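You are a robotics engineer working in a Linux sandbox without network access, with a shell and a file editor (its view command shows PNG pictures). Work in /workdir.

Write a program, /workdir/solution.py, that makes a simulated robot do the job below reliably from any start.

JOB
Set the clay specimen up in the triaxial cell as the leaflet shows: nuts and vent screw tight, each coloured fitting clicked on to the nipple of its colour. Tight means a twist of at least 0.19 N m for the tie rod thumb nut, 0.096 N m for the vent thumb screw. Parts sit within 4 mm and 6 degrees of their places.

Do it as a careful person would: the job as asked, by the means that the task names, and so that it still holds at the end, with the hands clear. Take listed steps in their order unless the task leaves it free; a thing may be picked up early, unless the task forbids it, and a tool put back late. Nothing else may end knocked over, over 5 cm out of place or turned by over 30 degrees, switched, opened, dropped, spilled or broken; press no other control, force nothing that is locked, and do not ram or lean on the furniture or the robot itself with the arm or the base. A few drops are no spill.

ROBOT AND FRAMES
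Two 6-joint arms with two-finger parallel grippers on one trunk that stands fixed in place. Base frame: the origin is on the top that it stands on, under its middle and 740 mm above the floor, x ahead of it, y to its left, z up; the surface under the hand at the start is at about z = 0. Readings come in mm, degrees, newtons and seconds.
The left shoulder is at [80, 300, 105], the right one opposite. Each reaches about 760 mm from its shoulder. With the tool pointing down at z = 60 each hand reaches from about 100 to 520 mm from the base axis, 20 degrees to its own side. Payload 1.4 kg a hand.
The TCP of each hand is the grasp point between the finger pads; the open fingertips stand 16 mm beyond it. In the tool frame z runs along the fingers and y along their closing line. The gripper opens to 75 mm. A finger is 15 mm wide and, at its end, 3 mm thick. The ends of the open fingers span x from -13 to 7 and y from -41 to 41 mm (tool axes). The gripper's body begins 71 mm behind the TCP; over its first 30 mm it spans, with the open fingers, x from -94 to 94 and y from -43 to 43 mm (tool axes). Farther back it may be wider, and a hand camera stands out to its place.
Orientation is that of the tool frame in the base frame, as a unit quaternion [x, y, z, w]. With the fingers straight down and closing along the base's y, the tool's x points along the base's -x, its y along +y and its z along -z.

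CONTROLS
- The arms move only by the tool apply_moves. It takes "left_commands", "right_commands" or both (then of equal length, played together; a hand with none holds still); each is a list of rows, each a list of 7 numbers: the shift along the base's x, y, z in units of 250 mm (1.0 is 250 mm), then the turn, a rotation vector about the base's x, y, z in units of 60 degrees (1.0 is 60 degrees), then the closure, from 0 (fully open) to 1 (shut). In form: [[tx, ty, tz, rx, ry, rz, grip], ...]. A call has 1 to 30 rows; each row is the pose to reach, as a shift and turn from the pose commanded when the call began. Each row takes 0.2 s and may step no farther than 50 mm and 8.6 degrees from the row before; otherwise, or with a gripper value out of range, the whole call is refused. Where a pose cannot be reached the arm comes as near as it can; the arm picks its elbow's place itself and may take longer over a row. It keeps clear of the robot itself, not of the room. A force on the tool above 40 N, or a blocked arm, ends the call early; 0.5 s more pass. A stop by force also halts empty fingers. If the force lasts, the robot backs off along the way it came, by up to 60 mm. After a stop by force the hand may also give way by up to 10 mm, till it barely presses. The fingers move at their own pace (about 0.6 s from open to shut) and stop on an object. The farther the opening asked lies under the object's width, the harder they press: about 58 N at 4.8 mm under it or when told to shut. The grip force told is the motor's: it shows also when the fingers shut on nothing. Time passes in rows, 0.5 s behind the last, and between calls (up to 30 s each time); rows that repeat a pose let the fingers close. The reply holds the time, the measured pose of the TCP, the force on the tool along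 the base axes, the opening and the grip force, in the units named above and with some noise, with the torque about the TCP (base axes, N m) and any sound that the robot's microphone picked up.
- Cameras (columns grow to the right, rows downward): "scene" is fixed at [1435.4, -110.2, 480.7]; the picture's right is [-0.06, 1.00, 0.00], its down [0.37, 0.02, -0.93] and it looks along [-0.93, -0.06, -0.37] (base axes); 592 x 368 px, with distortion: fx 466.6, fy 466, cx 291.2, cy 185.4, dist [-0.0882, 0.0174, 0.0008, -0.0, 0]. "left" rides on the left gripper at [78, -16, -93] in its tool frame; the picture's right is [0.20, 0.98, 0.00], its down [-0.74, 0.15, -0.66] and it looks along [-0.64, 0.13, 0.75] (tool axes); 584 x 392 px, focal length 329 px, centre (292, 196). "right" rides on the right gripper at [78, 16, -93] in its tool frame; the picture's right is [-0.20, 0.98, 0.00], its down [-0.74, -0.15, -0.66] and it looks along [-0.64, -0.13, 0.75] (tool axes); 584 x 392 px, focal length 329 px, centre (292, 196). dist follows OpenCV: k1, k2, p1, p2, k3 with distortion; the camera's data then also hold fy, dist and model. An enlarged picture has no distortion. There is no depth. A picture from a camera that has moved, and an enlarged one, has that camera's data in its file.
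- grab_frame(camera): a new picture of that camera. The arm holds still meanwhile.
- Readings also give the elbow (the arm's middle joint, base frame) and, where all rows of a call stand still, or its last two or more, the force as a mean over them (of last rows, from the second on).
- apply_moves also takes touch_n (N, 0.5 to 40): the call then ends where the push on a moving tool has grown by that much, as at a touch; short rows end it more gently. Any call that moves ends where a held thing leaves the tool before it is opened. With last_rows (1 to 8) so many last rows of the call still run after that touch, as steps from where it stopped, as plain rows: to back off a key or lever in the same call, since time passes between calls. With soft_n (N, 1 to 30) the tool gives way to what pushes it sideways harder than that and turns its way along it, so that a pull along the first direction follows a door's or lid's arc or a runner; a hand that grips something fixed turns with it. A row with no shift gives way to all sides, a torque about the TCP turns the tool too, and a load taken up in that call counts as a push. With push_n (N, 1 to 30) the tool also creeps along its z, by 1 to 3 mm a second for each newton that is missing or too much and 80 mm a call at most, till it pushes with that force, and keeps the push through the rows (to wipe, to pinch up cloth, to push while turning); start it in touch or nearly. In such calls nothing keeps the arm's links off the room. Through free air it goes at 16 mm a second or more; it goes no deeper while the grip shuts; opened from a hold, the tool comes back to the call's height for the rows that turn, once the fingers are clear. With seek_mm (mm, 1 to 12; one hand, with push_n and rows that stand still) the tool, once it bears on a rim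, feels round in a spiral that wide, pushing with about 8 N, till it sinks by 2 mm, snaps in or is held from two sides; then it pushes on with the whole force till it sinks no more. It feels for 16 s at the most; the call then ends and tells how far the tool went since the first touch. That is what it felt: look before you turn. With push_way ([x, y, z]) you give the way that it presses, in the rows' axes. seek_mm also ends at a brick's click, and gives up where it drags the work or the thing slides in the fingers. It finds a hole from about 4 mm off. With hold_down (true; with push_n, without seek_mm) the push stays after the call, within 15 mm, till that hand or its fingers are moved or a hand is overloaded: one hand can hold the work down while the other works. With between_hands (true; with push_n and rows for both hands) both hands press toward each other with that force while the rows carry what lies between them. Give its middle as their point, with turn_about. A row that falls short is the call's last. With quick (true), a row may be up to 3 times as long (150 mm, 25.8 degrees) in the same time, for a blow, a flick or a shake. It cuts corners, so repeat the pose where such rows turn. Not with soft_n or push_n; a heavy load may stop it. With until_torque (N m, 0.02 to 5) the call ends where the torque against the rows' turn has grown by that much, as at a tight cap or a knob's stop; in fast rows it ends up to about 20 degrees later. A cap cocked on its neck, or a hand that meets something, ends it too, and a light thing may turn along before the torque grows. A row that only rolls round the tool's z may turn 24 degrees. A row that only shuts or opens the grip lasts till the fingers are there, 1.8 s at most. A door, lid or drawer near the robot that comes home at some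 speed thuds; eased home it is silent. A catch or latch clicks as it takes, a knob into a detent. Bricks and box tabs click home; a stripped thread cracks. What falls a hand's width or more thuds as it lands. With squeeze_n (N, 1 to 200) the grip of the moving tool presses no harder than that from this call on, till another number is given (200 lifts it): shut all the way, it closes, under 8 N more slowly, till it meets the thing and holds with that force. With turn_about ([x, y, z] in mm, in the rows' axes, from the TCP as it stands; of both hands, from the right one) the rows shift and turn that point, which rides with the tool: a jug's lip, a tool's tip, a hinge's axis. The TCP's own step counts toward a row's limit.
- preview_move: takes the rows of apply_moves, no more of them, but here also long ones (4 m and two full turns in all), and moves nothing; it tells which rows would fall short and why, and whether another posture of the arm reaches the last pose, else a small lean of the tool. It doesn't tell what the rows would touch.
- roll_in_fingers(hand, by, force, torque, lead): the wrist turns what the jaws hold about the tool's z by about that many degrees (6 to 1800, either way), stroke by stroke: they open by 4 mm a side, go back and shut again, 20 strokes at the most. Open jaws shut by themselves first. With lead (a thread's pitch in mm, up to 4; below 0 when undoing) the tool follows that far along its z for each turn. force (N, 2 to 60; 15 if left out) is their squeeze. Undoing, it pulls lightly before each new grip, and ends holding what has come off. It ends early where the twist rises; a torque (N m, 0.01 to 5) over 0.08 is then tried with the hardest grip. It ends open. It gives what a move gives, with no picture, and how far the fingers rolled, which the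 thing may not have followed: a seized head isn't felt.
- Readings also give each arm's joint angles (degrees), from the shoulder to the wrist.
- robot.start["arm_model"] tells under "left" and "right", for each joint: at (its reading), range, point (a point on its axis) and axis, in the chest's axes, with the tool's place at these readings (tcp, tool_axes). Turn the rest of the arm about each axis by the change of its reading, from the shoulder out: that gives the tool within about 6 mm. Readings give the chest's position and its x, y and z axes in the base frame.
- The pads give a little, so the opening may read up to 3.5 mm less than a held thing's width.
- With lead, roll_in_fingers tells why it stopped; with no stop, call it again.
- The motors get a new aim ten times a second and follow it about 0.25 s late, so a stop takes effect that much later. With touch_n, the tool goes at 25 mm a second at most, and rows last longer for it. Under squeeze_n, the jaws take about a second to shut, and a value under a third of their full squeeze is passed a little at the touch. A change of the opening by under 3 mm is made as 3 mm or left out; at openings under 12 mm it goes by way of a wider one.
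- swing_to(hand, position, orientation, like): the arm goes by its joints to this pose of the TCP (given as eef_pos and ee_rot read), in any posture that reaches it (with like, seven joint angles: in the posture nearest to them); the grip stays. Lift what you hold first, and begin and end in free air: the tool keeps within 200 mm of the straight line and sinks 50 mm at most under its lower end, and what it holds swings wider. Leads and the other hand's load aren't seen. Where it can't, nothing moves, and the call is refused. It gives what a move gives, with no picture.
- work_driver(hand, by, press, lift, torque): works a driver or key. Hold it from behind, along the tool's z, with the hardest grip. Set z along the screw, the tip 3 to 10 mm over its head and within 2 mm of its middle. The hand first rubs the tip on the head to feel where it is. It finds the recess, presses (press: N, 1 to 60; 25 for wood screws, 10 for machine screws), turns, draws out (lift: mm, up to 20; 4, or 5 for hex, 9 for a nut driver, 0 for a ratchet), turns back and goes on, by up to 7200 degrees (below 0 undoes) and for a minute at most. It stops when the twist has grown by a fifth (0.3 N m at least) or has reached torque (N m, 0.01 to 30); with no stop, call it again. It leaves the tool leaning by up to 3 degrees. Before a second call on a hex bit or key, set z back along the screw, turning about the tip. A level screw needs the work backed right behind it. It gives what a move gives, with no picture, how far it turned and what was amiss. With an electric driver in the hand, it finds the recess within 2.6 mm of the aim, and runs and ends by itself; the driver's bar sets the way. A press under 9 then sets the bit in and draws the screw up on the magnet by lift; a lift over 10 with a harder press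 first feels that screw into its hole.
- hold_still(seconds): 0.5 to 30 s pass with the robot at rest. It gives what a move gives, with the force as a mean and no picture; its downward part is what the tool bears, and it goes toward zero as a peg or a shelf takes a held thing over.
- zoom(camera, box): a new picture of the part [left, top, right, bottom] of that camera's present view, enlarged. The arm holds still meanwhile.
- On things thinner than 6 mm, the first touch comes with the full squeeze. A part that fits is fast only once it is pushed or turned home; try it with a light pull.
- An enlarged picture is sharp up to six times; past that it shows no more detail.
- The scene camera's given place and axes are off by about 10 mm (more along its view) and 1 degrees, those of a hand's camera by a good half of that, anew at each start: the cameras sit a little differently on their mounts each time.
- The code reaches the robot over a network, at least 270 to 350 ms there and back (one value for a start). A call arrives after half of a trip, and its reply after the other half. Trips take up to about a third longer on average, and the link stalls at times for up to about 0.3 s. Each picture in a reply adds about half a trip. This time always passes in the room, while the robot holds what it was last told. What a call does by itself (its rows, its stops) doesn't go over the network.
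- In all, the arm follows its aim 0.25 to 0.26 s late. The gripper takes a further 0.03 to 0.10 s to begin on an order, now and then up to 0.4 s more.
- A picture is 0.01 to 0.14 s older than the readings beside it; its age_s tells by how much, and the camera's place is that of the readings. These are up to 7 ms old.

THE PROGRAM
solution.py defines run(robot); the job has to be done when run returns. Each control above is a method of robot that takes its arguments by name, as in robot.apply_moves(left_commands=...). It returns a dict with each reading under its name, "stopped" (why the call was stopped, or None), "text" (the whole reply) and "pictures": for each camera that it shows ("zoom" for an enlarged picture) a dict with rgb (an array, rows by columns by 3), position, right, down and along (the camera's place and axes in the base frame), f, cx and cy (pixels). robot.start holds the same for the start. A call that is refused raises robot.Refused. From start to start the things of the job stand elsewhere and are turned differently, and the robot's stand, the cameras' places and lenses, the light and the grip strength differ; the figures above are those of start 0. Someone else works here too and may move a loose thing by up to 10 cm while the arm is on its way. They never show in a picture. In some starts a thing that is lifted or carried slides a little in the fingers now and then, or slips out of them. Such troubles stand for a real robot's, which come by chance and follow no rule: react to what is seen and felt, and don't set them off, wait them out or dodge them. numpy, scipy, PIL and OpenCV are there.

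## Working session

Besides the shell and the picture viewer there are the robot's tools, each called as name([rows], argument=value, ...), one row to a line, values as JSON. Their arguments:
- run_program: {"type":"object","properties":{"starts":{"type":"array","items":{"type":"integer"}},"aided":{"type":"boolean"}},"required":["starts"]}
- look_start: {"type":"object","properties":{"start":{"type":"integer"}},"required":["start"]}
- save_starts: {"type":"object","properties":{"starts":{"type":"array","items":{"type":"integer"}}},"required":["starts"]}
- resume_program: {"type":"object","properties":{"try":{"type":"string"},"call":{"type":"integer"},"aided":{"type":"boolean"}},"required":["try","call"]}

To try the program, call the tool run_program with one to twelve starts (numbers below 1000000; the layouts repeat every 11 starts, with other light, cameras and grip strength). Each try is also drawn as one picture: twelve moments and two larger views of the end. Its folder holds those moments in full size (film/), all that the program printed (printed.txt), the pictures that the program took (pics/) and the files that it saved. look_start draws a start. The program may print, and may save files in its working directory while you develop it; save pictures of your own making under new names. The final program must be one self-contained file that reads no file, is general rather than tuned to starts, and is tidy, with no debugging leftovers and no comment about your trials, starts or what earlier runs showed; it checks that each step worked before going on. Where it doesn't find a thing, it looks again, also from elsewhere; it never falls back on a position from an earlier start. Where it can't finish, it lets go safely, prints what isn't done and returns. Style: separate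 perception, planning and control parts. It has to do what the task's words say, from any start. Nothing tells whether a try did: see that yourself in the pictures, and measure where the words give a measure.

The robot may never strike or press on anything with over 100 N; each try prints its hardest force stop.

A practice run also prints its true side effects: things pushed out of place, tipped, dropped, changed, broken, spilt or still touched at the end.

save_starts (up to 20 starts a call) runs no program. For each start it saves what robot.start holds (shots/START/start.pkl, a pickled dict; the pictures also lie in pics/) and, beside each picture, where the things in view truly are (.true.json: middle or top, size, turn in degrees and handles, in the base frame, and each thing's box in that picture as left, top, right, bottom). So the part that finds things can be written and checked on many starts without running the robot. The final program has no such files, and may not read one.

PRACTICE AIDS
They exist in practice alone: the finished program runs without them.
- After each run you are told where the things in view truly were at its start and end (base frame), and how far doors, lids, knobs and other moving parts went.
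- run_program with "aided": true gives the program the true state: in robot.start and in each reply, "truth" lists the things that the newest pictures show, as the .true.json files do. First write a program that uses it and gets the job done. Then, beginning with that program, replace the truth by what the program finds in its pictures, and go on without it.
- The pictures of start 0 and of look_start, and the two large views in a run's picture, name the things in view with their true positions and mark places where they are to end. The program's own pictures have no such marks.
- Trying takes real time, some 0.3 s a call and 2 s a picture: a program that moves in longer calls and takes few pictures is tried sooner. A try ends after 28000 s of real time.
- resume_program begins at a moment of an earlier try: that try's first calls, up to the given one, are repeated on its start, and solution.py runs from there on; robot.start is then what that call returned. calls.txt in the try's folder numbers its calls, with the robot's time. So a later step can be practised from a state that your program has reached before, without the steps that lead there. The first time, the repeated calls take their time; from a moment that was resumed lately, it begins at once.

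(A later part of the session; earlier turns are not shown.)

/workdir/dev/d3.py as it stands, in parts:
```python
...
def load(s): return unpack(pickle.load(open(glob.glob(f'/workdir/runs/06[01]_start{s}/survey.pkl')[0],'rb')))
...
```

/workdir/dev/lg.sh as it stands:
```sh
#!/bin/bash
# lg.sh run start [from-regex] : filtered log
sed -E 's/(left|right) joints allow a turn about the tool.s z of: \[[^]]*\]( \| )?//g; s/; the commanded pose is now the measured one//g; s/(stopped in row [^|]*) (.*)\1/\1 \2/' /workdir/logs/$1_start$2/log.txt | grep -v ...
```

```bash
cd /workdir; W=230 dev/lg.sh 062 230 "## set_chamber" | grep -vE "^  (at |insert|descend|settle|z |arc)" 
```

```text
## set_chamber() try0 t83 c51 real109
  look#2 c56 True [0.94] 1s hand[-1.1 -1.1  1.1][-0.3 -0.1 -0. ] chamber[2.2 0.3 0.4]-0E[-5.2 -3.4  0.4]
  shut 7.4 miss[ 0.4 -1.4 -0. ] F52.8
  close_on chamber az6 t59 True
  in_hand#3 c61 True [0.81] 0s grasp[-2.4 -1.8  0.6][-0.5 -0.7 -1.3]
  in_hand#4 c63 True [0.81] 0s grasp[ 5.5  6.5 -2.6][ 3.  -2.8 -0.2]
  look#5 c69 True [0.94] 0s hand[-9.2  0.2  0.1][-0.4  0.2  0. ] grasp[-4.5 -5.7  3.1][-2.9  2.6  0.4]E[-9.7 -2.3 -1.3]
  look#6 c98 True [0.95] 1s hand[ 7.7 -1.6  2.1][ 0.  -0.2  0.4] grasp[-1.3 -0.7 -0.2][ 0.1  0.1 -0.4]E[-2.2 -3.   1.3]
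  press 6 miss[ 1.4 -0.9  3.5] F[1.2 2.2 5.9] 
  press 0 miss[ 0.1 -0.4  2.3] F[0.1 1.2 3.1] 
  released chamber at [ 387.9 -119.9   22. ] off[-0.1 -0.5  0. ] t165
## set_head() try0 t167 c114 real213
  look#7 c119 True [0.99] 1s hand[-1.6 -1.5  2.1][-0.2 -0.   0.1] head[0.9 0.6 0.5]0E[-6.5 -5.  -0. ]
  shut 29.8 miss[-0.2  0.2 -1.6] F53.1
  close_on head az-18 t48 True
  in_hand#8 c128 True [0.97] 0s grasp[-0.5  0.2  0.1][-0.1  0.   0.3]
  place_hand#9 c133  [0.82] 0s hand[-3.1  4.  -3. ][-1.1  0.2  0.2]
  in_hand#10 c134 True [0.98] 0s grasp[ 0.2  0.  -0. ][-0. -0. -0.]
  look#11 c141 True [0.89] 1s hand[-0.5  1.1  1.9][-0.7 -0.3  0. ] grasp[-0.1 -0.   0.1][-0.3  0.  -0.1]E[-4.8 -0.8  0.1]
  press 2 miss[ 0.9 -0.9  1.3] F[-3.  -1.  -4.1] 
  press 0 miss[ 1.2 -1.5  2.2] F[0.9 1.6 1.7] 
  released head at [ 390.5 -118.1  164. ] off[ 2.3 -0.6  0. ] t236
  look#12 c166 True [0.59] 3s hand[ 0.9 -0.5 -2. ][ 0.7  0.  -1.2] head[-2.1 -0.7 -0.4]0E[-4.5 -0.6 -0.9]
## set_washer(0,) try0 t239 c166 real322
  look#13 c171 True [0.86] 1s hand[ 4.9 -3.1 -0.8][ 0.  -0.1 -0.5] washer[ 1.2 -0.4 -0. ]-0
  shut 19.8 miss[-1.2 -0.4 -2.6] F15.8
  close_on washer az60 t48 True
  in_hand#14 c178 True [0.97] 0s grasp[-0.6 -0.7 -0.2][-0.1 -0.   0. ]
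  in_hand#15 c180 True [0.99] 0s grasp[-0.4 -0.1  0.1][-0.  -0.1  0. ]
  look#16 c187 True [0.96] 1s hand[-0.6  0.3  0.2][-0.4 -0.1  0.2] grasp[ 2.5  0.9 -0.3][ 0.5 -0.6 -0. ]
  released washer at [ 354.3 -164.7  177. ] off[-0.2  0.4 -0. ] t295
  look#17 c207 True [0.97] 1s hand[-0.1  0.2 -0.2][0.2 0.  0. ] washer[-0.3  0.3 -0.3]-0
## set_washer(1,) try0 t299 c207 real407
  look#18 c212 True [0.93] 1s hand[ 2.5 -2.5 -0.3][0.2 0.1 0.6] washer[-1.8  2.   0.1]-0
  shut 19.8 miss[ 0.2 -0.3 -0.6] F16.7
  close_on washer az54 t48 True
  in_hand#19 c217 True [0.99] 0s grasp[-0.7 -0.6  0. ][ 0.2 -0.3  0. ]
  in_hand#20 c219 True [0.97] 0s grasp[-0.6 -0.2  0.1][-0.1  0.   0. ]
  look#21 c226 True [0.91] 1s hand[-0.1 -0.9 -0.5][-0.5  0.  -0. ] grasp[ 0.8  0.7 -0.1][ 0.6 -0.2 -0. ]
  FEEL True miss[ -0.8  -1.8 -10. ] after -0.4,-0.1,1.0 0.2,0.1,-1.6 0.2,0.0,-1.7 0.5,-0.0,-1.3 0.5,-0.0,-0.3 0.1,-0.3,-1.0 0.1,-0.3,-0.0 0.3,-0.2,0.4 0.2,-0.3,-0.4 0.1,-0.3,0.5 -0.0,-0.4,-0.2 -0.2,0.1,0.0 -0.1,0.0,0.7 -0.1,0.1,1.
  released washer at [ 447.  -124.1  177. ] off[ 0.4  1.1 -0. ] t357
  look#22 c247 True [0.96] 1s hand[0.2 0.2 0.6][-0.1  0.3  0.1] washer[ 0.1  0.4 -0.4]0
## set_washer(2,) try0 t360 c247 real509
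  look#23 c252 True [0.82] 1s hand[ 6.6 -3.3 -1. ][-0.3 -0.2 -1. ] washer[ 2.1 -1.4  0.1]0
  shut 20.8 miss[-0.6  1.  -0.9] F15.7
  close_on washer az66 t45 True
  in_hand#24 c257 True [0.99] 0s grasp[-0.4 -0.3 -0.3][-0.4 -0.4  0. ]
  in_hand#25 c259 True [1.0] 0s grasp[-0.3 -0.2  0.1][-0. -0.  0.]
  look#26 c266 True [0.98] 1s hand[-0.7 -0.5 -0.8][-0.5  0.   0.1] grasp[ 2.   1.3 -0.5][ 0.9 -0.3 -0. ]
  released washer at [364.5 -66.4 177. ] off[-0.1 -0.2 -0. ] t411
  look#27 c286 True [0.9] 1s hand[0.1 0.1 0. ][ 0.1 -0.1 -0. ] washer[-0.1 -0.2 -0.7]-0
## start_nut(0,) try0 t414 c286 real585
  look#28 c291 True [0.9] 1s hand[ 5.5 -2.1 -0.7][-0.  -0.1 -0.2] nut[ 0.2  0.3 -0. ]-0E[ 1.8 -1.7  0. ]
  shut 26.0 miss[ 0.   0.2 -0.7] F15.9
  close_on nut az60 t42 True
  in_hand#29 c296 True [0.96] 0s grasp[ 0.6  0.8 -0.1][ 1.3 -1.3  0. ]
  in_hand#30 c298 True [1.0] 0s grasp[-1.2 -0.2  0.4][-0.7  1.5 -0. ]
  look#31 c305 True [0.93] 1s hand[ 0.  -0.6 -0.1][0.1 0.4 0.3] grasp[ 1.9  0.5 -0.5][ 0.1 -0.3 -0. ]E[-4.2 -1.1 -0.3]
  press 2.5 miss[ 0.7 -0.1  0.8] F[ 0.9 -0.1  4.1] 
  press 0 miss[-0.2  0.3 -0.1] F[1.4 1.3 1.5] 
  released nut at [ 354.6 -165.8  180. ] off[-0.2  0.3 -0. ] t473
  look#32 c327 True [0.93] 1s hand[0.9 0.4 0.2][-0.6 -0.3 -0.1] nut[ 0.5  0.3 -0.3]0E[-3.7 -1.8 -0.4]
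## run_nut(0,) try0 t476 c327 real664
  look#33 c333 True [0.95] 1s hand[ 0.7 -1.5 -0. ][-0.3  0.2  0.1] nut[-0.   0.1 -0. ]-0E[-3.7 -1.7 -0.4]
  look#34 c341 True [0.97] 1s hand[-1.2  2.3 -0.3][-0.   0.   0.6] nut[ 0.2 -0.1  0.1]0E[-3.4 -1.8 -0.6]
  look#35 c347 True [0.98] 1s hand[-0.1 -0.4  0.2][-0.1 -0.1 -0.1] nut[-0.3  0.3  0. ]0E[-3.7 -1.5 -0.9]
  look#36 c353 True [0.99] 1s hand[ 0.3 -0.2  0.1][ 0. -0. -0.] nut[ 0.  -0.2  0. ]-0E[-3.7 -1.7 -0.2]
  look#37 c359 True [0.96] 1s hand[-0.3  0.4 -0.2][-0.  -0.   0.1] nut[-0.2 -0.1  0. ]0E[-3.9 -1.8 -0.5]
  look#38 c365 True [0.96] 1s hand[ 0.3 -0.8  0.3][ 0.  -0.1 -0.2] nut[-0.   0.2 -0. ]-0E[-3.9 -1.6 -0.5]
## start_nut(1,) try0 t584 c366 real831
  look#39 c371 False [0.0] 2s hand[0. 0. 0.][0. 0. 0.] nut[0. 0. 0.]0E[-36.   40.6   0. ]
  close_on nut az66 t42 False
  search#40 c387 True [0.69] 2s nut[ 38.5 -42.6  -0. ]-120E[ 2.5 -2.   0. ]
  look#41 c392 True [0.92] 1s hand[ 2.7 -1.9 -0.9][ 0.2 -0.3 -0.6] nut[-2.1 -0.2 -0.3]0E[ 0.4 -2.2 -0.3]
  shut 25.7 miss[-0.8 -0.4 -1.9] F16.1
  close_on nut az60 t42 True
  in_hand#42 c399 True [0.94] 0s grasp[0.3 0.1 0.1][ 1.4 -1.3  0. ]
  in_hand#43 c401 True [1.0] 0s grasp[-1.1 -0.2  0.3][-0.6  1.5 -0. ]
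  look#44 c408 True [0.96] 1s hand[ 1. -1.  0.][-0.6 -0.2 -0. ] grasp[ 1.7  1.  -0.5][ 0.4 -0.4  0. ]E[-3.5 -3.6 -1.5]
  press 2.5 miss[ 0.4 -0.1  1.1] F[4.7 0.5 5.7] 
  press 0 miss[-0.5 -0.3  0.4] F[1.7 0.8 2.6] 
  released nut at [ 446.9 -126.2  180. ] off[-0.4 -0.5 -0. ] t666
  look#45 c430 True [0.98] 1s hand[ 0.7  1.3 -0.2][0.3 0.1 0.3] nut[ 0.2  0.4 -0.5]-0E[-3.5 -3.3 -0.5]
## run_nut(1,) try0 t669 c430 real945
  look#46 c436 True [0.93] 1s hand[ 0.3 -0.9  0. ][-0.5  0.2  0.4] nut[-0.7  0.4 -0. ]0E[-4.2 -2.9 -0.5]
  look#47 c444 True [0.95] 1s hand[-0.9  0.2 -0.2][-0.2  0.2 -0. ] nut[ 0.1 -0.1  0.1]-0E[-4.1 -3.  -0.5]
  look#48 c450 True [0.98] 1s hand[ 0.3 -0.1  0.1][-0.  -0.  -0.2] nut[-0.   0.1  0.1]-0E[-4.1 -2.9 -0.5]
  look#49 c456 True [0.96] 1s hand[ 0.2 -0.4 -0.3][ 0.1 -0.   0. ] nut[ 0.  -0.1 -0. ]0E[-4.  -3.1 -0.6]
  look#50 c462 True [0.97] 1s hand[-0.2  0.6  0.1][-0.1 -0.  -0. ] nut[ 0.2 -0.1  0.1]-0E[-3.9 -3.2 -0.6]
  look#51 c468 True [0.94] 1s hand[ 0.3 -0.8 -0.3][-0.1  0.1 -0.1] nut[-0.  -0.1  0. ]0E[-3.9 -3.2 -0.7]
  look#52 c474 True [0.98] 1s hand[-0.1  0.6  0.3][ 0.1 -0.1  0. ] nut[0.3 0.1 0.1]0E[-3.6 -3.1 -0.4]
  look#53 c479 True [0.98] 1s hand[-0.2  1.2  0. ][ 0.  -0.   0.2] nut[ 0.1  0.1 -0. ]-0E[-3.5 -3.1 -0.7]
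## start_nut(2,) try0 t790 c480 real1136
  look#54 c485 True [0.95] 1s hand[ 6.3 -3.3 -0.8][-0.   0.1 -0.8] nut[ 0.9 -1.5  0. ]0E[ 4.3 -2.6  0. ]
  shut 25.4 miss[-0.   0.  -1.8] F15.9
  close_on nut az78 t42 True
  in_hand#55 c491 True [0.96] 0s grasp[-0.2  0.9  0.1][ 1.7 -0.1 -0. ]
  in_hand#56 c493 True [0.99] 0s grasp[-1.2 -0.8  0.5][-1.3  1.1 -0. ]
  look#57 c500 True [0.93] 1s hand[ 0.3 -0.5 -0.6][-0.5  0.1  0.1] grasp[ 2.   1.3 -0.6][ 0.3 -0.1 -0. ]E[-2.8 -1.9 -1.3]
  press 2.5 miss[0.3 0.4 0.5] F[0.9 2.1 3.3] 
  press 0 miss[-0.6  0.2 -0.4] F[ 0.3 -1.6 -2. ] 
  released nut at [365.  -65.9 180. ] off[-0.6  0.3 -0. ] t842
  look#58 c522 True [0.93] 1s hand[ 0.5  0.3 -0.4][-0.1 -0.7 -0. ] nut[-0.2 -0.1 -0.9]0E[-3.7 -2.3 -0.9]
## run_nut(2,) try0 t845 c522 real1219
  look#59 c528 True [0.91] 1s hand[ 1.3 -0.2 -1. ][-0.   0.2  0.3] nut[0.2 0.4 0.1]-0E[-3.5 -1.9 -0.8]
  look#60 c537 True [0.91] 1s hand[-1.7  1.  -0.4][-0.4  0.2  0.4] nut[ 0.1 -0.1  0. ]0E[-3.4 -2.  -1. ]
  look#61 c543 True [0.94] 1s hand[ 0.7 -1.   0.2][-0.1  0.1 -0.2] nut[-0.1 -0.1  0. ]-0E[-3.5 -2.1 -1.2]
  look#62 c549 True [0.93] 1s hand[-0.9  0.9  0.1][ 0.  -0.1  0.1] nut[0.2 0.  0. ]-0E[-3.3 -2.1 -1.4]
  look#63 c555 True [0.96] 1s hand[ 1.2 -1.   0. ][-0.   0.  -0.1] nut[-0.   0.2  0. ]0E[-3.4 -1.9 -0.7]
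  look#64 c561 True [0.92] 1s hand[-1.2  0.9  0.1][-0.   0.1  0.1] nut[ 0.1 -0.1 -0. ]-0E[-3.3 -2.  -0.6]
## tighten_nut(2,) try0 t953 c562 real1395
  look#65 c568 True [0.93] 1s hand[ 0.8  0.  -1.3][-0.1  0.2  0.3] nut[-0.1 -0.  -0.1]0E[-3.4 -2.  -0.7]
  shut 25.1 miss[ 0.1 -0.1 -1.9] F41.7
  twist [0.  0.1 0.1] miss[-0.8 -0.2 -1.9]
  shut 25.7 miss[0.3 0.1 0.8] F42.7
  twist [ 0.1 -0.1  0.1] miss[ 0.4 -1.5  0.5]
  shut 25.4 miss[0.2 0.6 0.4] F41.9
  twist [0.2 0.  0.1] miss[-0.1 -0.2  0.2]
  shut 25.1 miss[0.2 1.4 0.6] F41.3
  twist [ 0.1 -0.1  0.1] miss[ 0.8 -0.8  0.5]
  shut 25.7 miss[ 0.1 -0.3  1.6] F42.5
  twist [ 0. -0.  0.] miss[-0.6 -0.8  1.1]
  shut 25.4 miss[0.  0.9 0.2] F41.5
  twist [0.1 0.1 0.1] miss[-0.2 -0.3  0.2]
  shut 25.4 miss[-0.   1.1  0.5] F42.4
  twist [-0.1 -0.   0.1] miss[ 0.7 -0.1  0.7]
  shut 25.4 miss[-0.3  1.6  0.1] F41.7
  twist [-0.1 -0.   0.1] miss[-0.3 -0.2  0.8]
  shut 25.1 miss[0.2 0.3 0.7] F42.2
  twist [0.1 0.  0.3] miss[-0.2 -0.5  1.5]
## tighten_nut(1,) try0 t1061 c610 real1633
  look#66 c616 True [0.97] 1s hand[ 0.1 -0.6 -0.7][-0.   0.3  0.5] nut[-1.1  0.9 -0.8]0E[-5.1 -2.  -1.4]
  shut 25.7 miss[ 0.9 -0.8 -0.4] F42.1
  twist [0. 0. 0.] miss[ 0.6 -0.6 -0.2]
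  shut 25.4 miss[ 0.3 -0.7  1.3] F42.1
  twist [0.1 0.  0.1] miss[ 0.4 -0.5  1.4]
  shut 25.7 miss[ 0.6 -0.4 -0.2] F41.9
  twist [ 0.1 -0.   0.1] miss[ 0.8 -0.4 -0.3]
  shut 25.7 miss[0.8 0.2 0.2] F42.1
  twist [-0.  -0.   0.2] miss[ 0.  -0.4  0.6]
  shut 25.7 miss[0.8 0.6 1.3] F52.4
  twist [-0.  -0.   0.1] miss[ 0.8 -0.4  2.2]
  shut 25.1 miss[0.7 0.  1.2] F52.9
  twist [-0.   0.   0.1] miss[-0.2 -0.4  1.5]
  shut 25.1 miss[ 0.9 -0.4  1.1] F53.2
  twist [-0.  -0.   0.2] miss[ 0.1 -0.4  1.3]
  shut 25.1 miss[ 0.8 -0.4  0.3] F53.0
  twist [0.1 0.  0.2] miss[-0.5 -0.2  0.6]
  shut 25.1 miss[0.9 0.3 0.9] F53.3
  twist [-0.   0.   0.2] miss[-0.5 -0.4  1.5]
  shut 25.1 miss[1.1 0.3 0.9] F53.1
  twist [0.  0.  0.2] miss[-0.1 -0.4  1.4]
  shut 24.8 miss[0.7 0.3 0.6] F52.8
  twist [0.  0.  0.3] miss[-0.2 -0.5  1.1]
  shut 25.1 miss[ 1.  -0.6  1.2] F53.2
  twist [-0.1  0.1  0.3] miss[-0.  -0.4  1.5]
## tighten_nut(0,) try0 t1197 c666 real1943
  look#67 c672 True [0.95] 1s hand[-1.3 -1.5 -0.5][-0.2  0.4 -0.3] nut[-0.5 -0.8 -0.1]0E[-5.6 -1.9 -0.6]
  shut 25.7 miss[0.9 0.2 1. ] F42.1
  twist [-0.2  0.1  0.1] miss[1.  0.9 0.7]
  shut 25.1 miss[ 0.3 -0.1  0. ] F41.5
  twist [-0.1  0.   0.1] miss[ 0.5  0.7 -0.1]
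  shut 25.7 miss[1.3 0.2 0.3] F42.1
  twist [-0.1  0.   0.1] miss[1.7 0.6 0.1]
  shut 25.4 miss[ 0.9 -0.5 -0.1] F42.3
  twist [-0.1  0.1  0.3] miss[0.4 1.  0.3]
## tighten_nut(2,) try0 t1252 c690 real2045
  look#68 c696 True [0.94] 1s hand[ 0.2 -1.2 -1. ][-0.1  0.2  0. ] nut[ 0.8  0.2 -1.4]-1E[-4.9 -1.7 -1.1]
  shut 25.1 miss[ 1.2 -0.4 -0.7] F42.0
  twist [0.1 0.  0.2] miss[-1.   0.1 -0.6]
  shut 24.8 miss[1.3 0.3 0.7] F53.2
  twist [0.1 0.1 0.3] miss[-0.7 -0.1  0.9]
## start_vent() try0 t1286 c707 real2095
  call709 t1292  right hand out of reach, approached as far as the arm can: row 17 (row 17: the arm would meet the other arm; short by 10.0 mm and 4.0 degrees) | 
  !!! a pose was out of reach start_vent>start_on>bring>fetch>close_on>go>travel>follow>play 
## start_vent() try1 t1294 c710 real2100
  call713 t1297  right hand out of reach, approached as far as the arm can: row 1 (row 1: the arm would meet the other arm; short by 7.0 mm and 3.0 degrees) | 
  !!! a pose was out of reach start_vent>start_on>bring>fetch>close_on>go>travel>follow>play 
## start_vent() try2 t1299 c714 real2103
  call717 t1302  right hand out of reach, approached as far as the arm can: row 1 (row 1: the arm would meet the other arm; short by 7.0 mm and 3.0 degrees) | 
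  !!! a pose was out of reach start_vent>start_on>bring>fetch>close_on>go>travel>follow>play 
## start_vent() try3 t1304 c718 real2107
  call721 t1308  right hand out of reach, approached as far as the arm can: row 2 (row 2: the arm would meet the other arm; short by 13.0 mm and 5.0 degrees) | 
  !!! a pose was out of reach start_vent>start_on>bring>fetch>close_on>go>travel>follow>play 
## end t1319 c725 real2117 cpu97
```

```bash
cd /workdir; W=230 dev/lg.sh 062 223 "released head" | grep -vE "^  (insert|descend|settle|z |arc)" | head -24; echo; W=200 dev/lg.sh 062 221 "## set_chamber" | grep -E "##|FEEL|!!!|call|False|search|twist|press|arc|released|hand\[ ?-?([4-9]|[0-9][0-9])\." | awk '/twist/{printf "%s ", $0; next}{print}' | sed -E 's/ miss\[[^]]*\]   twist/ /g' | cut -c1-200
```

```text
  released head at [ 393.9 -142.9  164. ] off[0.1 0.  0. ] t739
  look#24 c441 True [0.97] 1s hand[ 0.1 -0.7 -0.4][-0.1  0.1 -0.1] head[-0.3 -0.5 -0.2]0E[-2.3  1.6 -0.7]
## set_washer(0,) try0 t742 c441 real989
  at r[297.1  46.6  61. ] miss[ 1.8 -2.8 -1.7] c443 w36.2 
  look#25 c446 True [0.92] 1s hand[ 1.4 -1.  -0.4][ 0.5  0.2 -0.2] washer[-1.1  0.4 -0.1]0
  shut 21.2 miss[-0.2 -0.1 -0.3] F17.2
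  close_on washer az54 t30 True
  in_hand#26 c455 True [0.99] 0s grasp[-0.1  0.1  1. ][-0.2  0.   0. ]
  call456 t771  right hand out of reach, approached as far as the arm can: row 1 (row 1: the arm would meet the other arm; short by 21.0 mm and 2.0 degrees) | 
  !!! a pose was out of reach set_washer>start_on>go>travel>follow>play 
## set_washer(0,) try1 t773 c457 real1018
  call459 t776  right hand out of reach, approached as far as the arm can: row 1 (row 1: the arm would meet the other arm; short by 28.0 mm and 3.0 degrees) | 
  !!! a pose was out of reach set_washer>start_on>go>travel>follow>play 
## set_washer(0,) try2 t778 c460 real1025
  call462 t780  right hand out of reach, approached as far as the arm can: row 1 (row 1: the arm would meet the other arm; short by 33.0 mm and 3.0 degrees) | 
  !!! a pose was out of reach set_washer>start_on>go>travel>follow>play 
## set_washer(0,) try3 t782 c463 real1031
  call465 t785  right hand out of reach, approached as far as the arm can: row 1 (row 1: the arm would meet the other arm; short by 31.0 mm and 3.0 degrees) | 
  !!! a pose was out of reach set_washer>start_on>go>travel>follow>play 
  at r[271.2 198.9  34. ] miss[ 1.9 -3.8 -2.1] c468 w21.2 
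  in_hand#27 c469 True [0.91] 0s grasp[ 0.2  0.2 -0.1][-0.3  0.3  0. ]
  press 2.0 miss[1.1 1.3 5.6] F[0.1 1.3 6.8] 0.1,-0.2,1.3 -0.1,-0.1,2.6 0.5,1.1,4.1 0.5,1.1,5.5 0.6,1.0,7.2
  at r[ 348.4 -299.9  295. ] miss[-1.6  0.2 -0. ] c483 w21.2 
  at l[351.  299.6 295.8] miss[ 0.6 -1.9  0.7] c484 w75.1 

## set_chamber() try0 t98 c66 real136
  look#6 c86 True [0.93] 0s hand[-9.9 -0.3 -1.6][0.8 0.6 0.1] grasp[ 1.2 -1.7  0.1][-0.6 -0.5 -0.1]E[-7.5  3.  -0.7]
  look#7 c116 True [0.91] 1s hand[10.2  0.1  3.4][-0.9 -0.6  0.2] grasp[-4.1  1.4 -1.1][ 1.5  0.5 -1.1]E[-2.3  1.4  0.9]
  press 6 miss[-0.1  0.2  3.1] F[-0.2  0.3  3.3] 
  press 0 miss[-1.3 -0.   2. ] F[-0.1  0.6  2.7] 
  released chamber at [ 394.3 -115.4   22. ] off[-1.3 -0.   0. ] t188
## set_head() try0 t190 c131 real234
  press 2.0 miss[-0.2 -0.3 -0.1] F[ 1.9  1.4 -1.7] -0.6,-0.1,0.0 0.5,-0.3,1.8 -0.3,-0.2,0.5 0.4,-0.4,1.1 0.7,-0.3,2.1
  press 0 miss[ 0.2 -0.5  0.3] F[ 2.5  2.  -0.5] 
  released head at [ 555.1 -290.5    0. ] off[ 0.1 -0.5  0. ] t249
  press 2 miss[-0.2 -0.5  0.6] F[ 0.2  0.2 -1.4] 
  press 0 miss[0.3 0.1 1.3] F[-0.4  1.   0.2] 
  released head at [ 396.9 -113.8  164. ] off[0.2 0.1 0. ] t315
## set_washer(0,) try0 t318 c211 real417
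  released washer at [ 363.6 -161.2  177. ] off[ 0.6  0.2 -0. ] t374
## set_washer(1,) try0 t377 c252 real505
  FEEL True miss[-1.7 -0.7 -8.4] after -1.1,-0.4,-3.8 -1.0,-0.3,-1.8 0.1,-0.2,-1.3 0.5,1.1,-3.2 -0.1,0.9,-1.9 -0.1,0.8,-1.0 -0.4,0.5,0.2 -0.5,0.3,-0.8 -0.4,0.3,0.7 -0.1,-1.0,0.6 0.1,-0.9,1.6 -0.0,-0.9
  released washer at [ 453.9 -120.   177. ] off[-1.  -0.1 -0. ] t440
## set_washer(2,) try0 t443 c297 real598
  look#27 c302 True [0.9] 1s hand[ 5.5 -1.4 -0.9][-0.2  0.1 -0.3] washer[ 1.2 -0.6  0.1]-0
  released washer at [372.4 -61.4 177. ] off[ 0.3  0.2 -0. ] t494
## start_nut(0,) try0 t497 c336 real675
  press 2.5 miss[ 0.3 -0.  -0. ] F[-0.6 -0.1  0.6] 
  press 0 miss[ 0.4 -1.8 -0.2] F[-2.4 -4.  -3.7] 
  released nut at [ 363.1 -162.3  180. ] off[-0.1 -0.4 -0. ] t556
## run_nut(0,) try0 t559 c381 real755
  arc (46, -24, 72)
## start_nut(1,) try0 t670 c420 real907
  press 2.5 miss[-0.1 -0.   0.4] F[2.5 0.6 5.3] 
  press 0 miss[-0.4 -1.5 -0.3] F[-4.8 -2.5 -4.3] 
  released nut at [ 455.1 -121.6  180. ] off[-0.1 -1.1 -0. ] t727
## run_nut(1,) try0 t730 c465 real985
  arc (46, -24, 78)
## start_nut(2,) try0 t836 c503 real1139
  look#54 c508 True [0.87] 1s hand[ 6.4 -2.6 -0.2][-0.2  0.3 -0.1] nut[ 1.4 -1.   0.3]0E[ 1.4 -0.   0.3]
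  press 2.5 miss[0.3 0.2 0.7] F[1.9 1.9 5.4] 
  press 0 miss[ 0.3 -0.9 -0. ] F[ 0.6 -0.6 -0.8] 
  released nut at [373.  -62.7 180. ] off[ 0.5 -0.8 -0. ] t892
## run_nut(2,) try0 t894 c547 real1229
  arc (46, -18, 90)
## tighten_nut(2,) try0 t1001 c585 real1386
  arc (46, -12, 78)
  twist [-0.  0.  0.]  [-0.1  0.   0.1]  [-0.1  0.1  0.2]  [-0.1 -0.   0.2]  [-0.1  0.1  0.3] miss[-0.7 -0.9  0.2] ## tighten_nut(1,) try0 t1064 c613 real1505
  arc (34, -18, 66)
  twist [-0.1  0.1  0.1]  [-0.2  0.1  0.1]  [ 0.  -0.   0.2] miss[ 1.7 -2.  -0.2]   call637 t1118 stopped in row 13 (right hand): the held thing left the tool 
  !!! stopped in row 13 (right hand): the held thing left the tool tighten_nut>tighten>play 
## tighten_nut(1,) try1 t1120 c638 real1605
  arc (34, -18, 66)
  call648 t1139 stopped in row 13 (right hand): the held thing left the tool 
  !!! stopped in row 13 (right hand): the held thing left the tool tighten_nut>tighten>play 
## tighten_nut(1,) try2 t1141 c649 real1635
  arc (46, -24, 24)
  twist [-0.   0.1  0.1]  [0.1 0.  0.1]  [0.  0.  0.2]  [ 0.3 -0.1  0.4] miss[-2.9 -2.4 -1.1] ## tighten_nut(0,) try0 t1188 c674 real1721
  arc (46, -36, 72)
  twist [-0.1  0.   0. ]  [ 0. -0.  0.]  [0.1 0.  0.1]  [-0.1 -0.   0.3] miss[ 1.8 -2.5  0.5] ## tighten_nut(2,) try0 t1244 c698 real1820
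  arc (42, -6, 78)
  twist [0.2 0.  0.4] miss[-1.6 -2.4 -0.3] ## start_vent() try0 t1270 c713 real1856
  press 2.5 miss[0.1 0.4 0.5] F[0.9 0.5 3.6] 
  press 0 miss[0.8 0.2 0.1] F[ 0.2 -2.1 -1.9] 
  released vent screw at [415.5 -86.3 169. ] off[ 1.5  0.7 -0. ] t1322
## tighten_vent() try0 t1325 c753 real1950
  arc (42, 0, 78)
  twist [ 0.2 -0.   0.1]  [0.1 0.  0.2] miss[ 2.  -1.3 -0. ] ## set_ram() try0 t1474 c810 real2206
  press 1.5 miss[-1.  -0.6 -3.5] F[ 0.9 -0.1  0.4] 
  press 0 miss[-1.1 -0.7 -4.2] F[-1.3 -0.9 -3.5] 
  released ram at [ 394.5 -114.3  146. ] off[-1.  -0.7 -0. ] t1539
  look#88 c861 False [0.23] 3s hand[-0.2 -1.   0.2][-0.  -0.3 -0.2] ram[0. 0. 0.]0E[-2.5  3.4 22. ]
  search#89 c877 False [0.89] 5s ram[ 0.  0. -0.]0E[-2.5  3.4 22. ]
  search#90 c892 False [0.9] 5s ram[ 0.  0. -0.]0E[-2.5  3.4 22. ]
  search#91 c907 False [0.9] 4s ram[ 0.  0. -0.]0E[-2.5  3.4 22. ]
  search#92 c922 False [0.9] 5s ram[ 0.  0. -0.]0E[-2.5  3.4 22. ]
  search#93 c937 False [0.89] 5s ram[ 0.  0. -0.]0E[-2.5  3.4 22. ]
## end t1662 c939 real2446 cpu183
```

```bash
cd /workdir; sed -n 1,290p src/d_fit.py
```

```text
# =====================================================================================
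# Perception: fitting the models' edges to pictures
# =====================================================================================
PIXEL_OFFSET, PIXEL_NOISE, PIXEL_BIAS = 0.5, 0.4, 0.2
EDGE_ERROR = 0.12  # millimetres by which a model's edge may be off
TONES = np.array([(1, 0, 1 / 3), (-1, -1, 1 / 3), (0, 1, 1 / 3)])  # from logarithms of red, green and blue to COLOURS
FOUND = 0.48       # the merit from which a search is believed


class View:
    """A picture without distortion and the frame (right, down, along) of its camera."""

    def __init__(self, picture, frame, screens=(), table=None):
        self.rgb = np.asarray(picture['rgb'])
        self.focal = float(picture['f'])
        self.centre = np.array([picture['cx'], picture['cy']], float) - PIXEL_OFFSET
        self.size = np.array(self.rgb.shape[1::-1])
        self.frame = frame
        self.smooth = cv2.GaussianBlur(self.rgb.astype(np.float32), (0, 0), 0.7)
        self.screens, self.table = list(screens), table
        self.maps = {}

    def project(self, points):
        seen = self.frame.pose.inverse()(points)
        return seen[..., :2] / np.maximum(seen[..., 2:], 1e-3) * self.focal + self.centre

    def scale(self, point):
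        """Pixels to the millimetre at a point."""
        return self.focal / max(self.frame.pose.inverse()(point)[2], 20)

    def on_level(self, pixel, height):
        """The point at a given height that a pixel shows."""
        pose = self.frame.pose
        ray = pose.rot @ np.r_[(np.asarray(pixel) - self.centre) / self.focal, 1]
        return pose.pos + ray * (height - pose.pos[2]) / ray[2]

    def sample(self, pixels):
        pixels = pixels.astype(np.float32)
        return cv2.remap(self.smooth, pixels[..., 0], pixels[..., 1], cv2.INTER_LINEAR,
                         borderMode=cv2.BORDER_REPLICATE)

    def shows(self, points, border=0):
        pixels = self.project(points)
        ahead = (points - self.frame.pose.pos) @ self.frame.pose.axis > 20
        return ahead & ((pixels >= border) & (pixels <= self.size - 1 - border)).all(axis=-1)

    def sees(self, points, screens, own=None):
        """Which points neither these bodies nor the robot hide."""
        eye, seen = self.frame.pose.pos, np.ones(len(points), bool)
        ways = (points - eye) / np.linalg.norm(points - eye, axis=1, keepdims=True)
        for screen in {*screens, *self.screens}:
            back = screen.pose.inverse()
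            middle = screen.pose(screen.shape.middle) - eye
            near = seen & (middle @ middle - (ways @ middle) ** 2 < (screen.shape.extent + 3) ** 2)
            if near.any():
                grow = 2.0 if screen in self.screens and screen is not own else -0.25
                seen[near] = ~screen.shape.hides(back(eye), back(points[near]), grow)
        return seen

    def commonest(self, points):
        """The colour that most of these points have."""
        colours = self.sample(self.project(points[self.shows(points)])[None])[0]
        tones = np.log(colours + 8) @ TONES / (1, 1, 6)
        alike = np.linalg.norm(tones - tones[:, None], axis=2) < 0.045
        return np.median(colours[alike[alike.sum(axis=1).argmax()]], axis=0)

    def likeness(self, colour, points):
        """How well (0 to 1) the picture has a named colour at each point."""
        wanted = np.array(COLOURS[colour], float)
        hue, strength = unit(wanted[:2] + 1e-6), norm(wanted[:2])
        axes = np.array([(*hue, 0), (hue[1], -hue[0], 0), (0, 0, 1)]).T / (
            (0.05, 0.04, 0.2) + strength * np.array((0.3, 0.14, 0.3)))
        column, row, inside = self.cells(self.size, self.project(points))
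        miss = (np.log((self.smooth[row, column] + 8) / (self.table + 8)) @ TONES - wanted) @ axes
        return np.exp(-(miss ** 2).sum(axis=-1) / 2) * inside

    @cached_property
    def slants(self):
        """For eight directions, how clearly an edge runs that way at each pixel."""
        image = cv2.GaussianBlur(self.smooth, (0, 0), 0.7)
        across, down = (cv2.Sobel(image, cv2.CV_32F, *order) / 8 for order in ((1, 0), (0, 1)))
        xx, yy, xy = (across ** 2).sum(axis=2), (down ** 2).sum(axis=2), (across * down).sum(axis=2)
        steep = np.sqrt(xx + yy) + 1e-3
        clear = np.clip((steep - 1) / (steep + 4), 0, 1)
        return [(clear * ((xx * np.sin(a) ** 2 + yy * np.cos(a) ** 2 - xy * np.sin(2 * a)) / steep ** 2) ** 4)
                .astype(np.float16) for a in np.arange(8, dtype=np.float32) * np.pi / 8]

    def edge_map(self, blur):
        """The slants, blurred, as far as they stand out from their surroundings."""
        blur = 1.5 ** max(0, round(np.log(max(blur, 1e-3)) / np.log(1.5)))
        if blur not in self.maps:
            shrink, layers = min(1, 2.25 / blur), []
            width = 2 * int((4 * blur + 3) * shrink) + 1
            for slant in self.slants:
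                small = cv2.resize(slant.astype(np.float32), None, fx=shrink, fy=shrink, interpolation=cv2.INTER_AREA)
                near = cv2.GaussianBlur(small, (0, 0), blur * shrink)
                layers.append(((near - cv2.blur(near, (width, width))) * max(1, blur / 2)).astype(np.float16))
            self.maps[blur] = np.stack(layers)
        return self.maps[blur]

    def on_edges(self, pixels, ahead, blur):
        """How clearly an edge runs from each pixel towards the one just ahead of it."""
        along = ahead - pixels
        slant = np.rint(np.arctan2(along[..., 1], along[..., 0]) * 8 / np.pi).astype(int) % 8
        layers = self.edge_map(blur)
        column, row, inside = self.cells(layers.shape[:0:-1], pixels)
        return layers[slant, row, column].astype(np.float32) * inside

    def cells(self, size, pixels):
        """The pixels' columns and rows in a map of the picture of this size, and which lie within it."""
        column, row = np.moveaxis(np.floor((np.clip(pixels, -9, 9999) + 0.5) * size / self.size).astype(np.int32), -1, 0)
        inside = (column >= 0) & (row >= 0) & (column < size[0]) & (row < size[1])
        return column * inside, row * inside, inside


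def stitch(tiles):
    """One picture from enlarged ones of a camera that stands still."""
    focal = float(np.mean([tile['f'] for tile in tiles]))
    ends = [(np.array([(0, 0), tile['rgb'].shape[1::-1]]) - (tile['cx'], tile['cy'])) / tile['f'] for tile in tiles]
    low, high = focal * np.min(ends, axis=(0, 1)), focal * np.max(ends, axis=(0, 1))
    size, total = tuple((high - low).astype(int).tolist()), 1e-6
    for tile in tiles:
        scale = focal / tile['f']
        shift = -low - PIXEL_OFFSET - scale * (np.array([tile['cx'], tile['cy']]) - PIXEL_OFFSET)
        inward = np.outer(*(np.minimum(np.arange(n), np.arange(n)[::-1]) for n in tile['rgb'].shape[:2]))
        layers = np.dstack([tile['rgb'] * inward[..., None], inward]).astype(np.float32)
        total = total + cv2.warpAffine(layers, np.c_[scale * np.eye(2), shift], size)
    return dict(rgb=(total[..., :3] / total[..., 3:]).clip(0, 255).astype(np.uint8), f=focal, cx=-low[0], cy=-low[1])


def camera_pose(picture):
    axes = np.array([picture['right'], picture['down'], picture['along']], float).T
    return Pose(Rotation.from_matrix(axes).as_matrix(), picture['position'])


class Edges:
    """The points on a body's edges that a view should show, and the edges found near them."""

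    def __init__(self, view, body, screens, spacing=4.0):
        self.view, self.body = view, body
        eye, pose = view.frame.pose.pos, body.pose
        local, tangents, numbers = body.shape.edge_points(pose.inverse()(eye), view.focal, spacing)
        points = pose(local)
        pixels = view.project(points)
        along = (view.project(pose(local + 0.1 * tangents)) - pixels)
        length = np.linalg.norm(along, axis=1)
        keep = view.shows(points, 3) & (length > 1e-6)
        keep[keep] = view.sees(points[keep], [body, *screens], body)
        self.local, self.tangents = local[keep], tangents[keep]
        self.pixels, self.numbers = pixels[keep], numbers[keep]
        self.scale = view.scale(points[keep].mean(axis=0)) if keep.any() else 1.0
        self.along = along[keep] / length[keep, None]
        self.normals = self.along[:, ::-1] * (1, -1)
        self.reach = self.offsets = self.strength = None

    def __len__(self):
        return len(self.local)

    def search(self, reach):
        """Finds the three best steps in colour across each edge point."""
        self.reach = reach
        steps = np.arange(-reach - 1.5, reach + 1.6, 0.5)
        across = self.pixels[:, None] + steps[None, :, None] * self.normals[:, None]
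        profile = sum(self.view.sample(across + k * self.along[:, None]) for k in (-1.3, 0, 1.3)) / 3
        slope = np.linalg.norm(profile[:, 2:] - profile[:, :-2], axis=2)
        left, middle, right = slope[:, :-2], slope[:, 1:-1], slope[:, 2:]
        peaks = np.where((middle >= left) & (middle > right), middle, 0)
        place = steps[2:-2] + 0.25 * (left - right) / np.minimum(left - 2 * middle + right, -1e-6)
        best = np.argsort(-peaks, axis=1)[:, :3]
        self.strength = np.take_along_axis(peaks, best, 1)
        self.offsets = np.where(self.strength > 0, np.take_along_axis(place, best, 1), 99)

    def misfit(self, width):
        """Each point's distance from its likeliest edge, and the trust in that edge."""
        moved = ((self.view.project(self.body.pose(self.local)) - self.pixels) * self.normals).sum(axis=1)
        gaps = self.offsets - moved[:, None]
        clear = np.clip((self.strength - 2.0) / 6.0, 0, 1)
        rank = np.sqrt(self.strength / np.maximum(self.strength.max(axis=1, keepdims=True), 1e-6))
        trust = clear * rank / (1 + (gaps / width) ** 2) ** 2
        pick = trust.argmax(axis=1)[:, None]
        return np.take_along_axis(gaps, pick, 1)[:, 0], np.take_along_axis(trust, pick, 1)[:, 0]

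    def sense(self, frame):
        """1 if the body rides on the frame, -1 if the camera does, 0 if both or neither do."""
        return (frame in self.body.chain()) - (frame in self.view.frame.chain())

    def slopes(self, frame):
        """How the points move across their edges, in pixels, as a frame is nudged."""
        if not self.sense(frame):
            return 0.0
        return self.sense(frame) * pixel_slopes(self.view, self.body.pose(self.local), self.normals, frame.pose)

    def moved(self, frame, steps, local):
        """The pixels at which points of the body show after each of the frame's nudges."""
        points = (frame.pose.inverse() @ self.body.pose)(local)
        turns = Rotation.from_rotvec(steps[:, 3:]).as_matrix()
        if self.sense(frame) > 0:
            points = points @ turns.transpose(0, 2, 1) + steps[:, None, :3]
        else:
            points = (points - steps[:, None, :3]) @ turns
        return self.view.project(frame.pose(points))

    def rate(self, frame, steps, blur):
        """For each nudge of the frame, how well the points then lie on edges, summed."""
        pixels = self.moved(frame, steps, self.local)
        return self.view.on_edges(pixels, self.moved(frame, steps, self.local + 0.1 * self.tangents), blur).sum(axis=1)


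def pixel_slopes(view, points, normals, pose):
    camera = view.frame.pose
    seen = camera.inverse()(points)
    inward = -(normals * seen[:, :2]).sum(axis=1) / seen[:, 2]
    pull = (np.c_[normals, inward] * (view.focal / seen[:, 2:])) @ camera.rot.T
    return np.c_[pull @ pose.rot, np.cross(points - pose.pos, pull) @ pose.rot]


def spread(shift, turn):
    """A covariance from standard deviations in millimetres and degrees (0 holds an axis)."""
    sigma = np.r_[np.broadcast_to(shift, 3), np.broadcast_to(turn, 3) * DEG]
    return np.diag(np.maximum(sigma, 1e-6) ** 2)


class Fit:
    """Moves the free frames until the bodies' edges lie on the edges in the views.

    `sights` pairs each view with the bodies to look for in it. `free` gives for each frame
    that may move the covariance of its present pose. `screens` are things that may hide edges.
    """

    def __init__(self, sights, free, screens=()):
        self.sights, self.frames, self.screens = sights, list(free), list(screens)
        self.priors = [frame.local for frame in self.frames]
        self.stiffness = np.zeros((6 * len(free),) * 2)
        for i, covariance in enumerate(free.values()):
            self.stiffness[6 * i:6 * i + 6, 6 * i:6 * i + 6] = np.linalg.inv(covariance)
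        self.information = self.stiffness
        self.edges = []

    def gather(self, spacing=4.0):
        found = [Edges(view, body, [*bodies, *self.screens], spacing)
                 for view, bodies in self.sights for body in bodies]
        self.edges = [edges for edges in found if len(edges)]

    def slopes(self, edges):
        rows = np.zeros((len(edges), 6 * len(self.frames)))
        for i, frame in enumerate(self.frames):
            rows[:, 6 * i:6 * i + 6] = edges.slopes(frame)
        return rows

    def drift(self):
        return np.concatenate([prior.step_to(frame.local) for prior, frame in zip(self.priors, self.frames)])

    def apply(self, step):
        for i, frame in enumerate(self.frames):
            frame.local = frame.local.nudged(step[6 * i:6 * i + 6])

    def improve(self, share):
        information, pull = self.stiffness.copy(), -self.stiffness @ self.drift()
        for edges in self.edges:
            gaps, trust = edges.misfit(share * edges.reach)
            rows = self.slopes(edges)
            # Points on one edge share the model's error, so a long edge counts for less per point.
            crowd = np.bincount(edges.numbers, trust)[edges.numbers]
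            shared = EDGE_ERROR * edges.scale
            weight = trust / (PIXEL_NOISE ** 2 + (shared ** 2 + PIXEL_BIAS ** 2) * crowd / 4)
            information += rows.T @ (rows * weight[:, None])
            pull += rows.T @ (weight * gaps)
        self.information = information
        self.apply(np.linalg.solve(information, pull))

    def refine(self, reaches=(6, 4, 2.5, 2)):
        """Draws the edges in from the given distances in pixels, or more in a much enlarged view."""
        for reach in reaches:
            self.gather()
            for edges in self.edges:
                edges.search(reach * max(1, edges.scale / 4))
            for share in (0.9, 0.65, 0.5):
                self.improve(share)
        return self

    def scan(self, frame, covariance, tries=500, seed=0):
        """Moves a frame to the best of many poses drawn about its present one."""
        chance, root = np.random.default_rng(seed), np.linalg.cholesky(covariance)
        self.gather(spacing=9)
        movers = [edges for edges in self.edges if edges.sense(frame)]
        wander = [np.sqrt(((edges.slopes(frame) @ root) ** 2).sum(axis=1).mean()) for edges in movers]
        best, size = np.zeros((1, 6)), 1.0
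        while movers and size * max(wander) > 1.0:
```

```bash
cd /workdir; for s in 230 221; do W=200 dev/lg.sh 062 $s "## run_nut" | grep -E "^##|^  z |look.*(nut|vent)|twist" | sed -E 's/.*E\[ ?[-0-9.]+ +[-0-9.]+ +([-0-9.]+) *\]/E\1/; s/^  twist \[[^ ]* +[^ ]+ +([^]]*)\].*/T/; s/^  twist.*/T/; s/ try.*//' | tr '\n' ' ' | sed 's/## /\n/g' | cut -c1-220; echo; done; tail -n +2 runs/062_start221/calls.txt | sed -n 605,612p | cut -c1-200; python3 - <<'EOF'
import json
d=json.load(open('/workdir/shots/0/pics/000_scene.true.json')) if 0 else None
import glob
f=glob.glob('/workdir/shots/0/**/*scene*.true.json',recursive=True)[0]
d=json.load(open(f)); 
for t in (d if isinstance(d,list) else d.get('things',d)): 
    if 'nut' in t['name'] or 'head' in t['name']: print(t)
EOF
```

```text
run_nut(0,) E-0.4   z 186.63 E-0.6   z 185.41 E-0.9   z 184.11 E-0.2   z 182.82 E-0.5   z 181.51 E-0.5   z 180.49 
start_nut(1,) E0. E-0.3 E-0.5 
run_nut(1,) E-0.5   z 186.48 E-0.5   z 185.50 E-0.5   z 184.48 E-0.6   z 183.38 E-0.6   z 182.39 E-0.7   z 181.33 E-0.4   z 180.63 E-0.7   z 180.33 
start_nut(2,) E0. E-0.9 
run_nut(2,) E-0.8   z 186.23 E-1.   z 185.01 E-1.2   z 183.79 E-1.4   z 182.57 E-0.7   z 181.34 E-0.6   z 180.39 
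tighten_nut(2,) E-0.7   z 180.28 T T T T T T T T T 
tighten_nut(1,) E-1.4   z 179.56 T T T T T T T T T T T T 
tighten_nut(0,) E-0.6   z 180.40 T T T T 
tighten_nut(2,) E-1.1   z 178.88 T T 
start_vent() 
start_vent() 
start_vent() 
start_vent() 
end t1319 c725 real2117 cpu97 


run_nut(0,) E-0.4   z 186.57 E-0.7   z 185.30 E-1.   z 183.96 E-0.3   z 182.70 E-0.6   z 181.44 E-0.7   z 180.34 
start_nut(1,) E0.1 E-0.2 
run_nut(1,) E-0.2   z 186.81 E-0.5   z 185.46 E0.1   z 184.09 E-0.3   z 182.69 E-0.7   z 181.32 E-0.5   z 180.50 
start_nut(2,) E0.3 E-0.1 
run_nut(2,) E0.1   z 187.09 E-0.3   z 185.73 E0.1   z 184.14 E-0.2   z 182.79 E0.3   z 181.26 E-0.6   z 180.44 
tighten_nut(2,) E-0.5   z 180.53 T T T T T 
tighten_nut(1,) E-0.9   z 180.08 T T T 
tighten_nut(1,) E-0.4   z 179.62 
tighten_nut(1,) E-0.4   z 179.63 T T T T 
tighten_nut(0,) E-0.8   z 180.15 T T T T 
tighten_nut(2,) E-0.4   z 179.64 T 
start_vent() E-0.4 E-0. 
tighten_vent() E-0.1   z 174.39 E-0.7   z 173.76 E-0.5   z 173.01 E-0.3   z 172.22 E-0.2   z 171.34 E-0.   z 170.46 E-0.1   z 169.44 E-0.5   z 169.00 T T 
set_ram() 
end t1662 c939 real2446 cpu183 

606 1046.2 s apply_moves
607 1050.1 s apply_moves
608 1051.6 s apply_moves
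609 1054.7 s apply_moves
610 1056.7 s apply_moves
611 1060.6 s apply_moves
612 1062.0 s apply_moves
613 1063.7 s apply_moves
{'name': 'cell head', 'centre': [676.0, -386.0, 18.0], 'size': [140.0, 140.0, 35.0], 'yaw': 129.0, 'tilt': 0, 'foot_top_z': [0.0, 35.0], 'box': [132, 261, 205, 305]}
{'name': 'tie rod thumb nut', 'centre': [232.0, -38.0, 16.0], 'size': [27.0, 27.0, 16.0], 'yaw': 146.0, 'tilt': 0, 'foot_top_z': [8.0, 24.0], 'box': [334, 196, 343, 204]}
{'name': 'tie rod thumb nut', 'centre': [182.0, -4.0, 16.0], 'size': [27.0, 27.0, 16.0], 'yaw': 146.0, 'tilt': 0, 'foot_top_z': [8.0, 24.0], 'box': [345, 190, 354, 197]}
{'name': 'tie rod thumb nut', 'centre': [133.0, 30.0, 16.0], 'size': [27.0, 27.0, 16.0], 'yaw': 146.0, 'tilt': 0, 'foot_top_z': [8.0, 24.0], 'box': [355, 185, 364, 191]}
```

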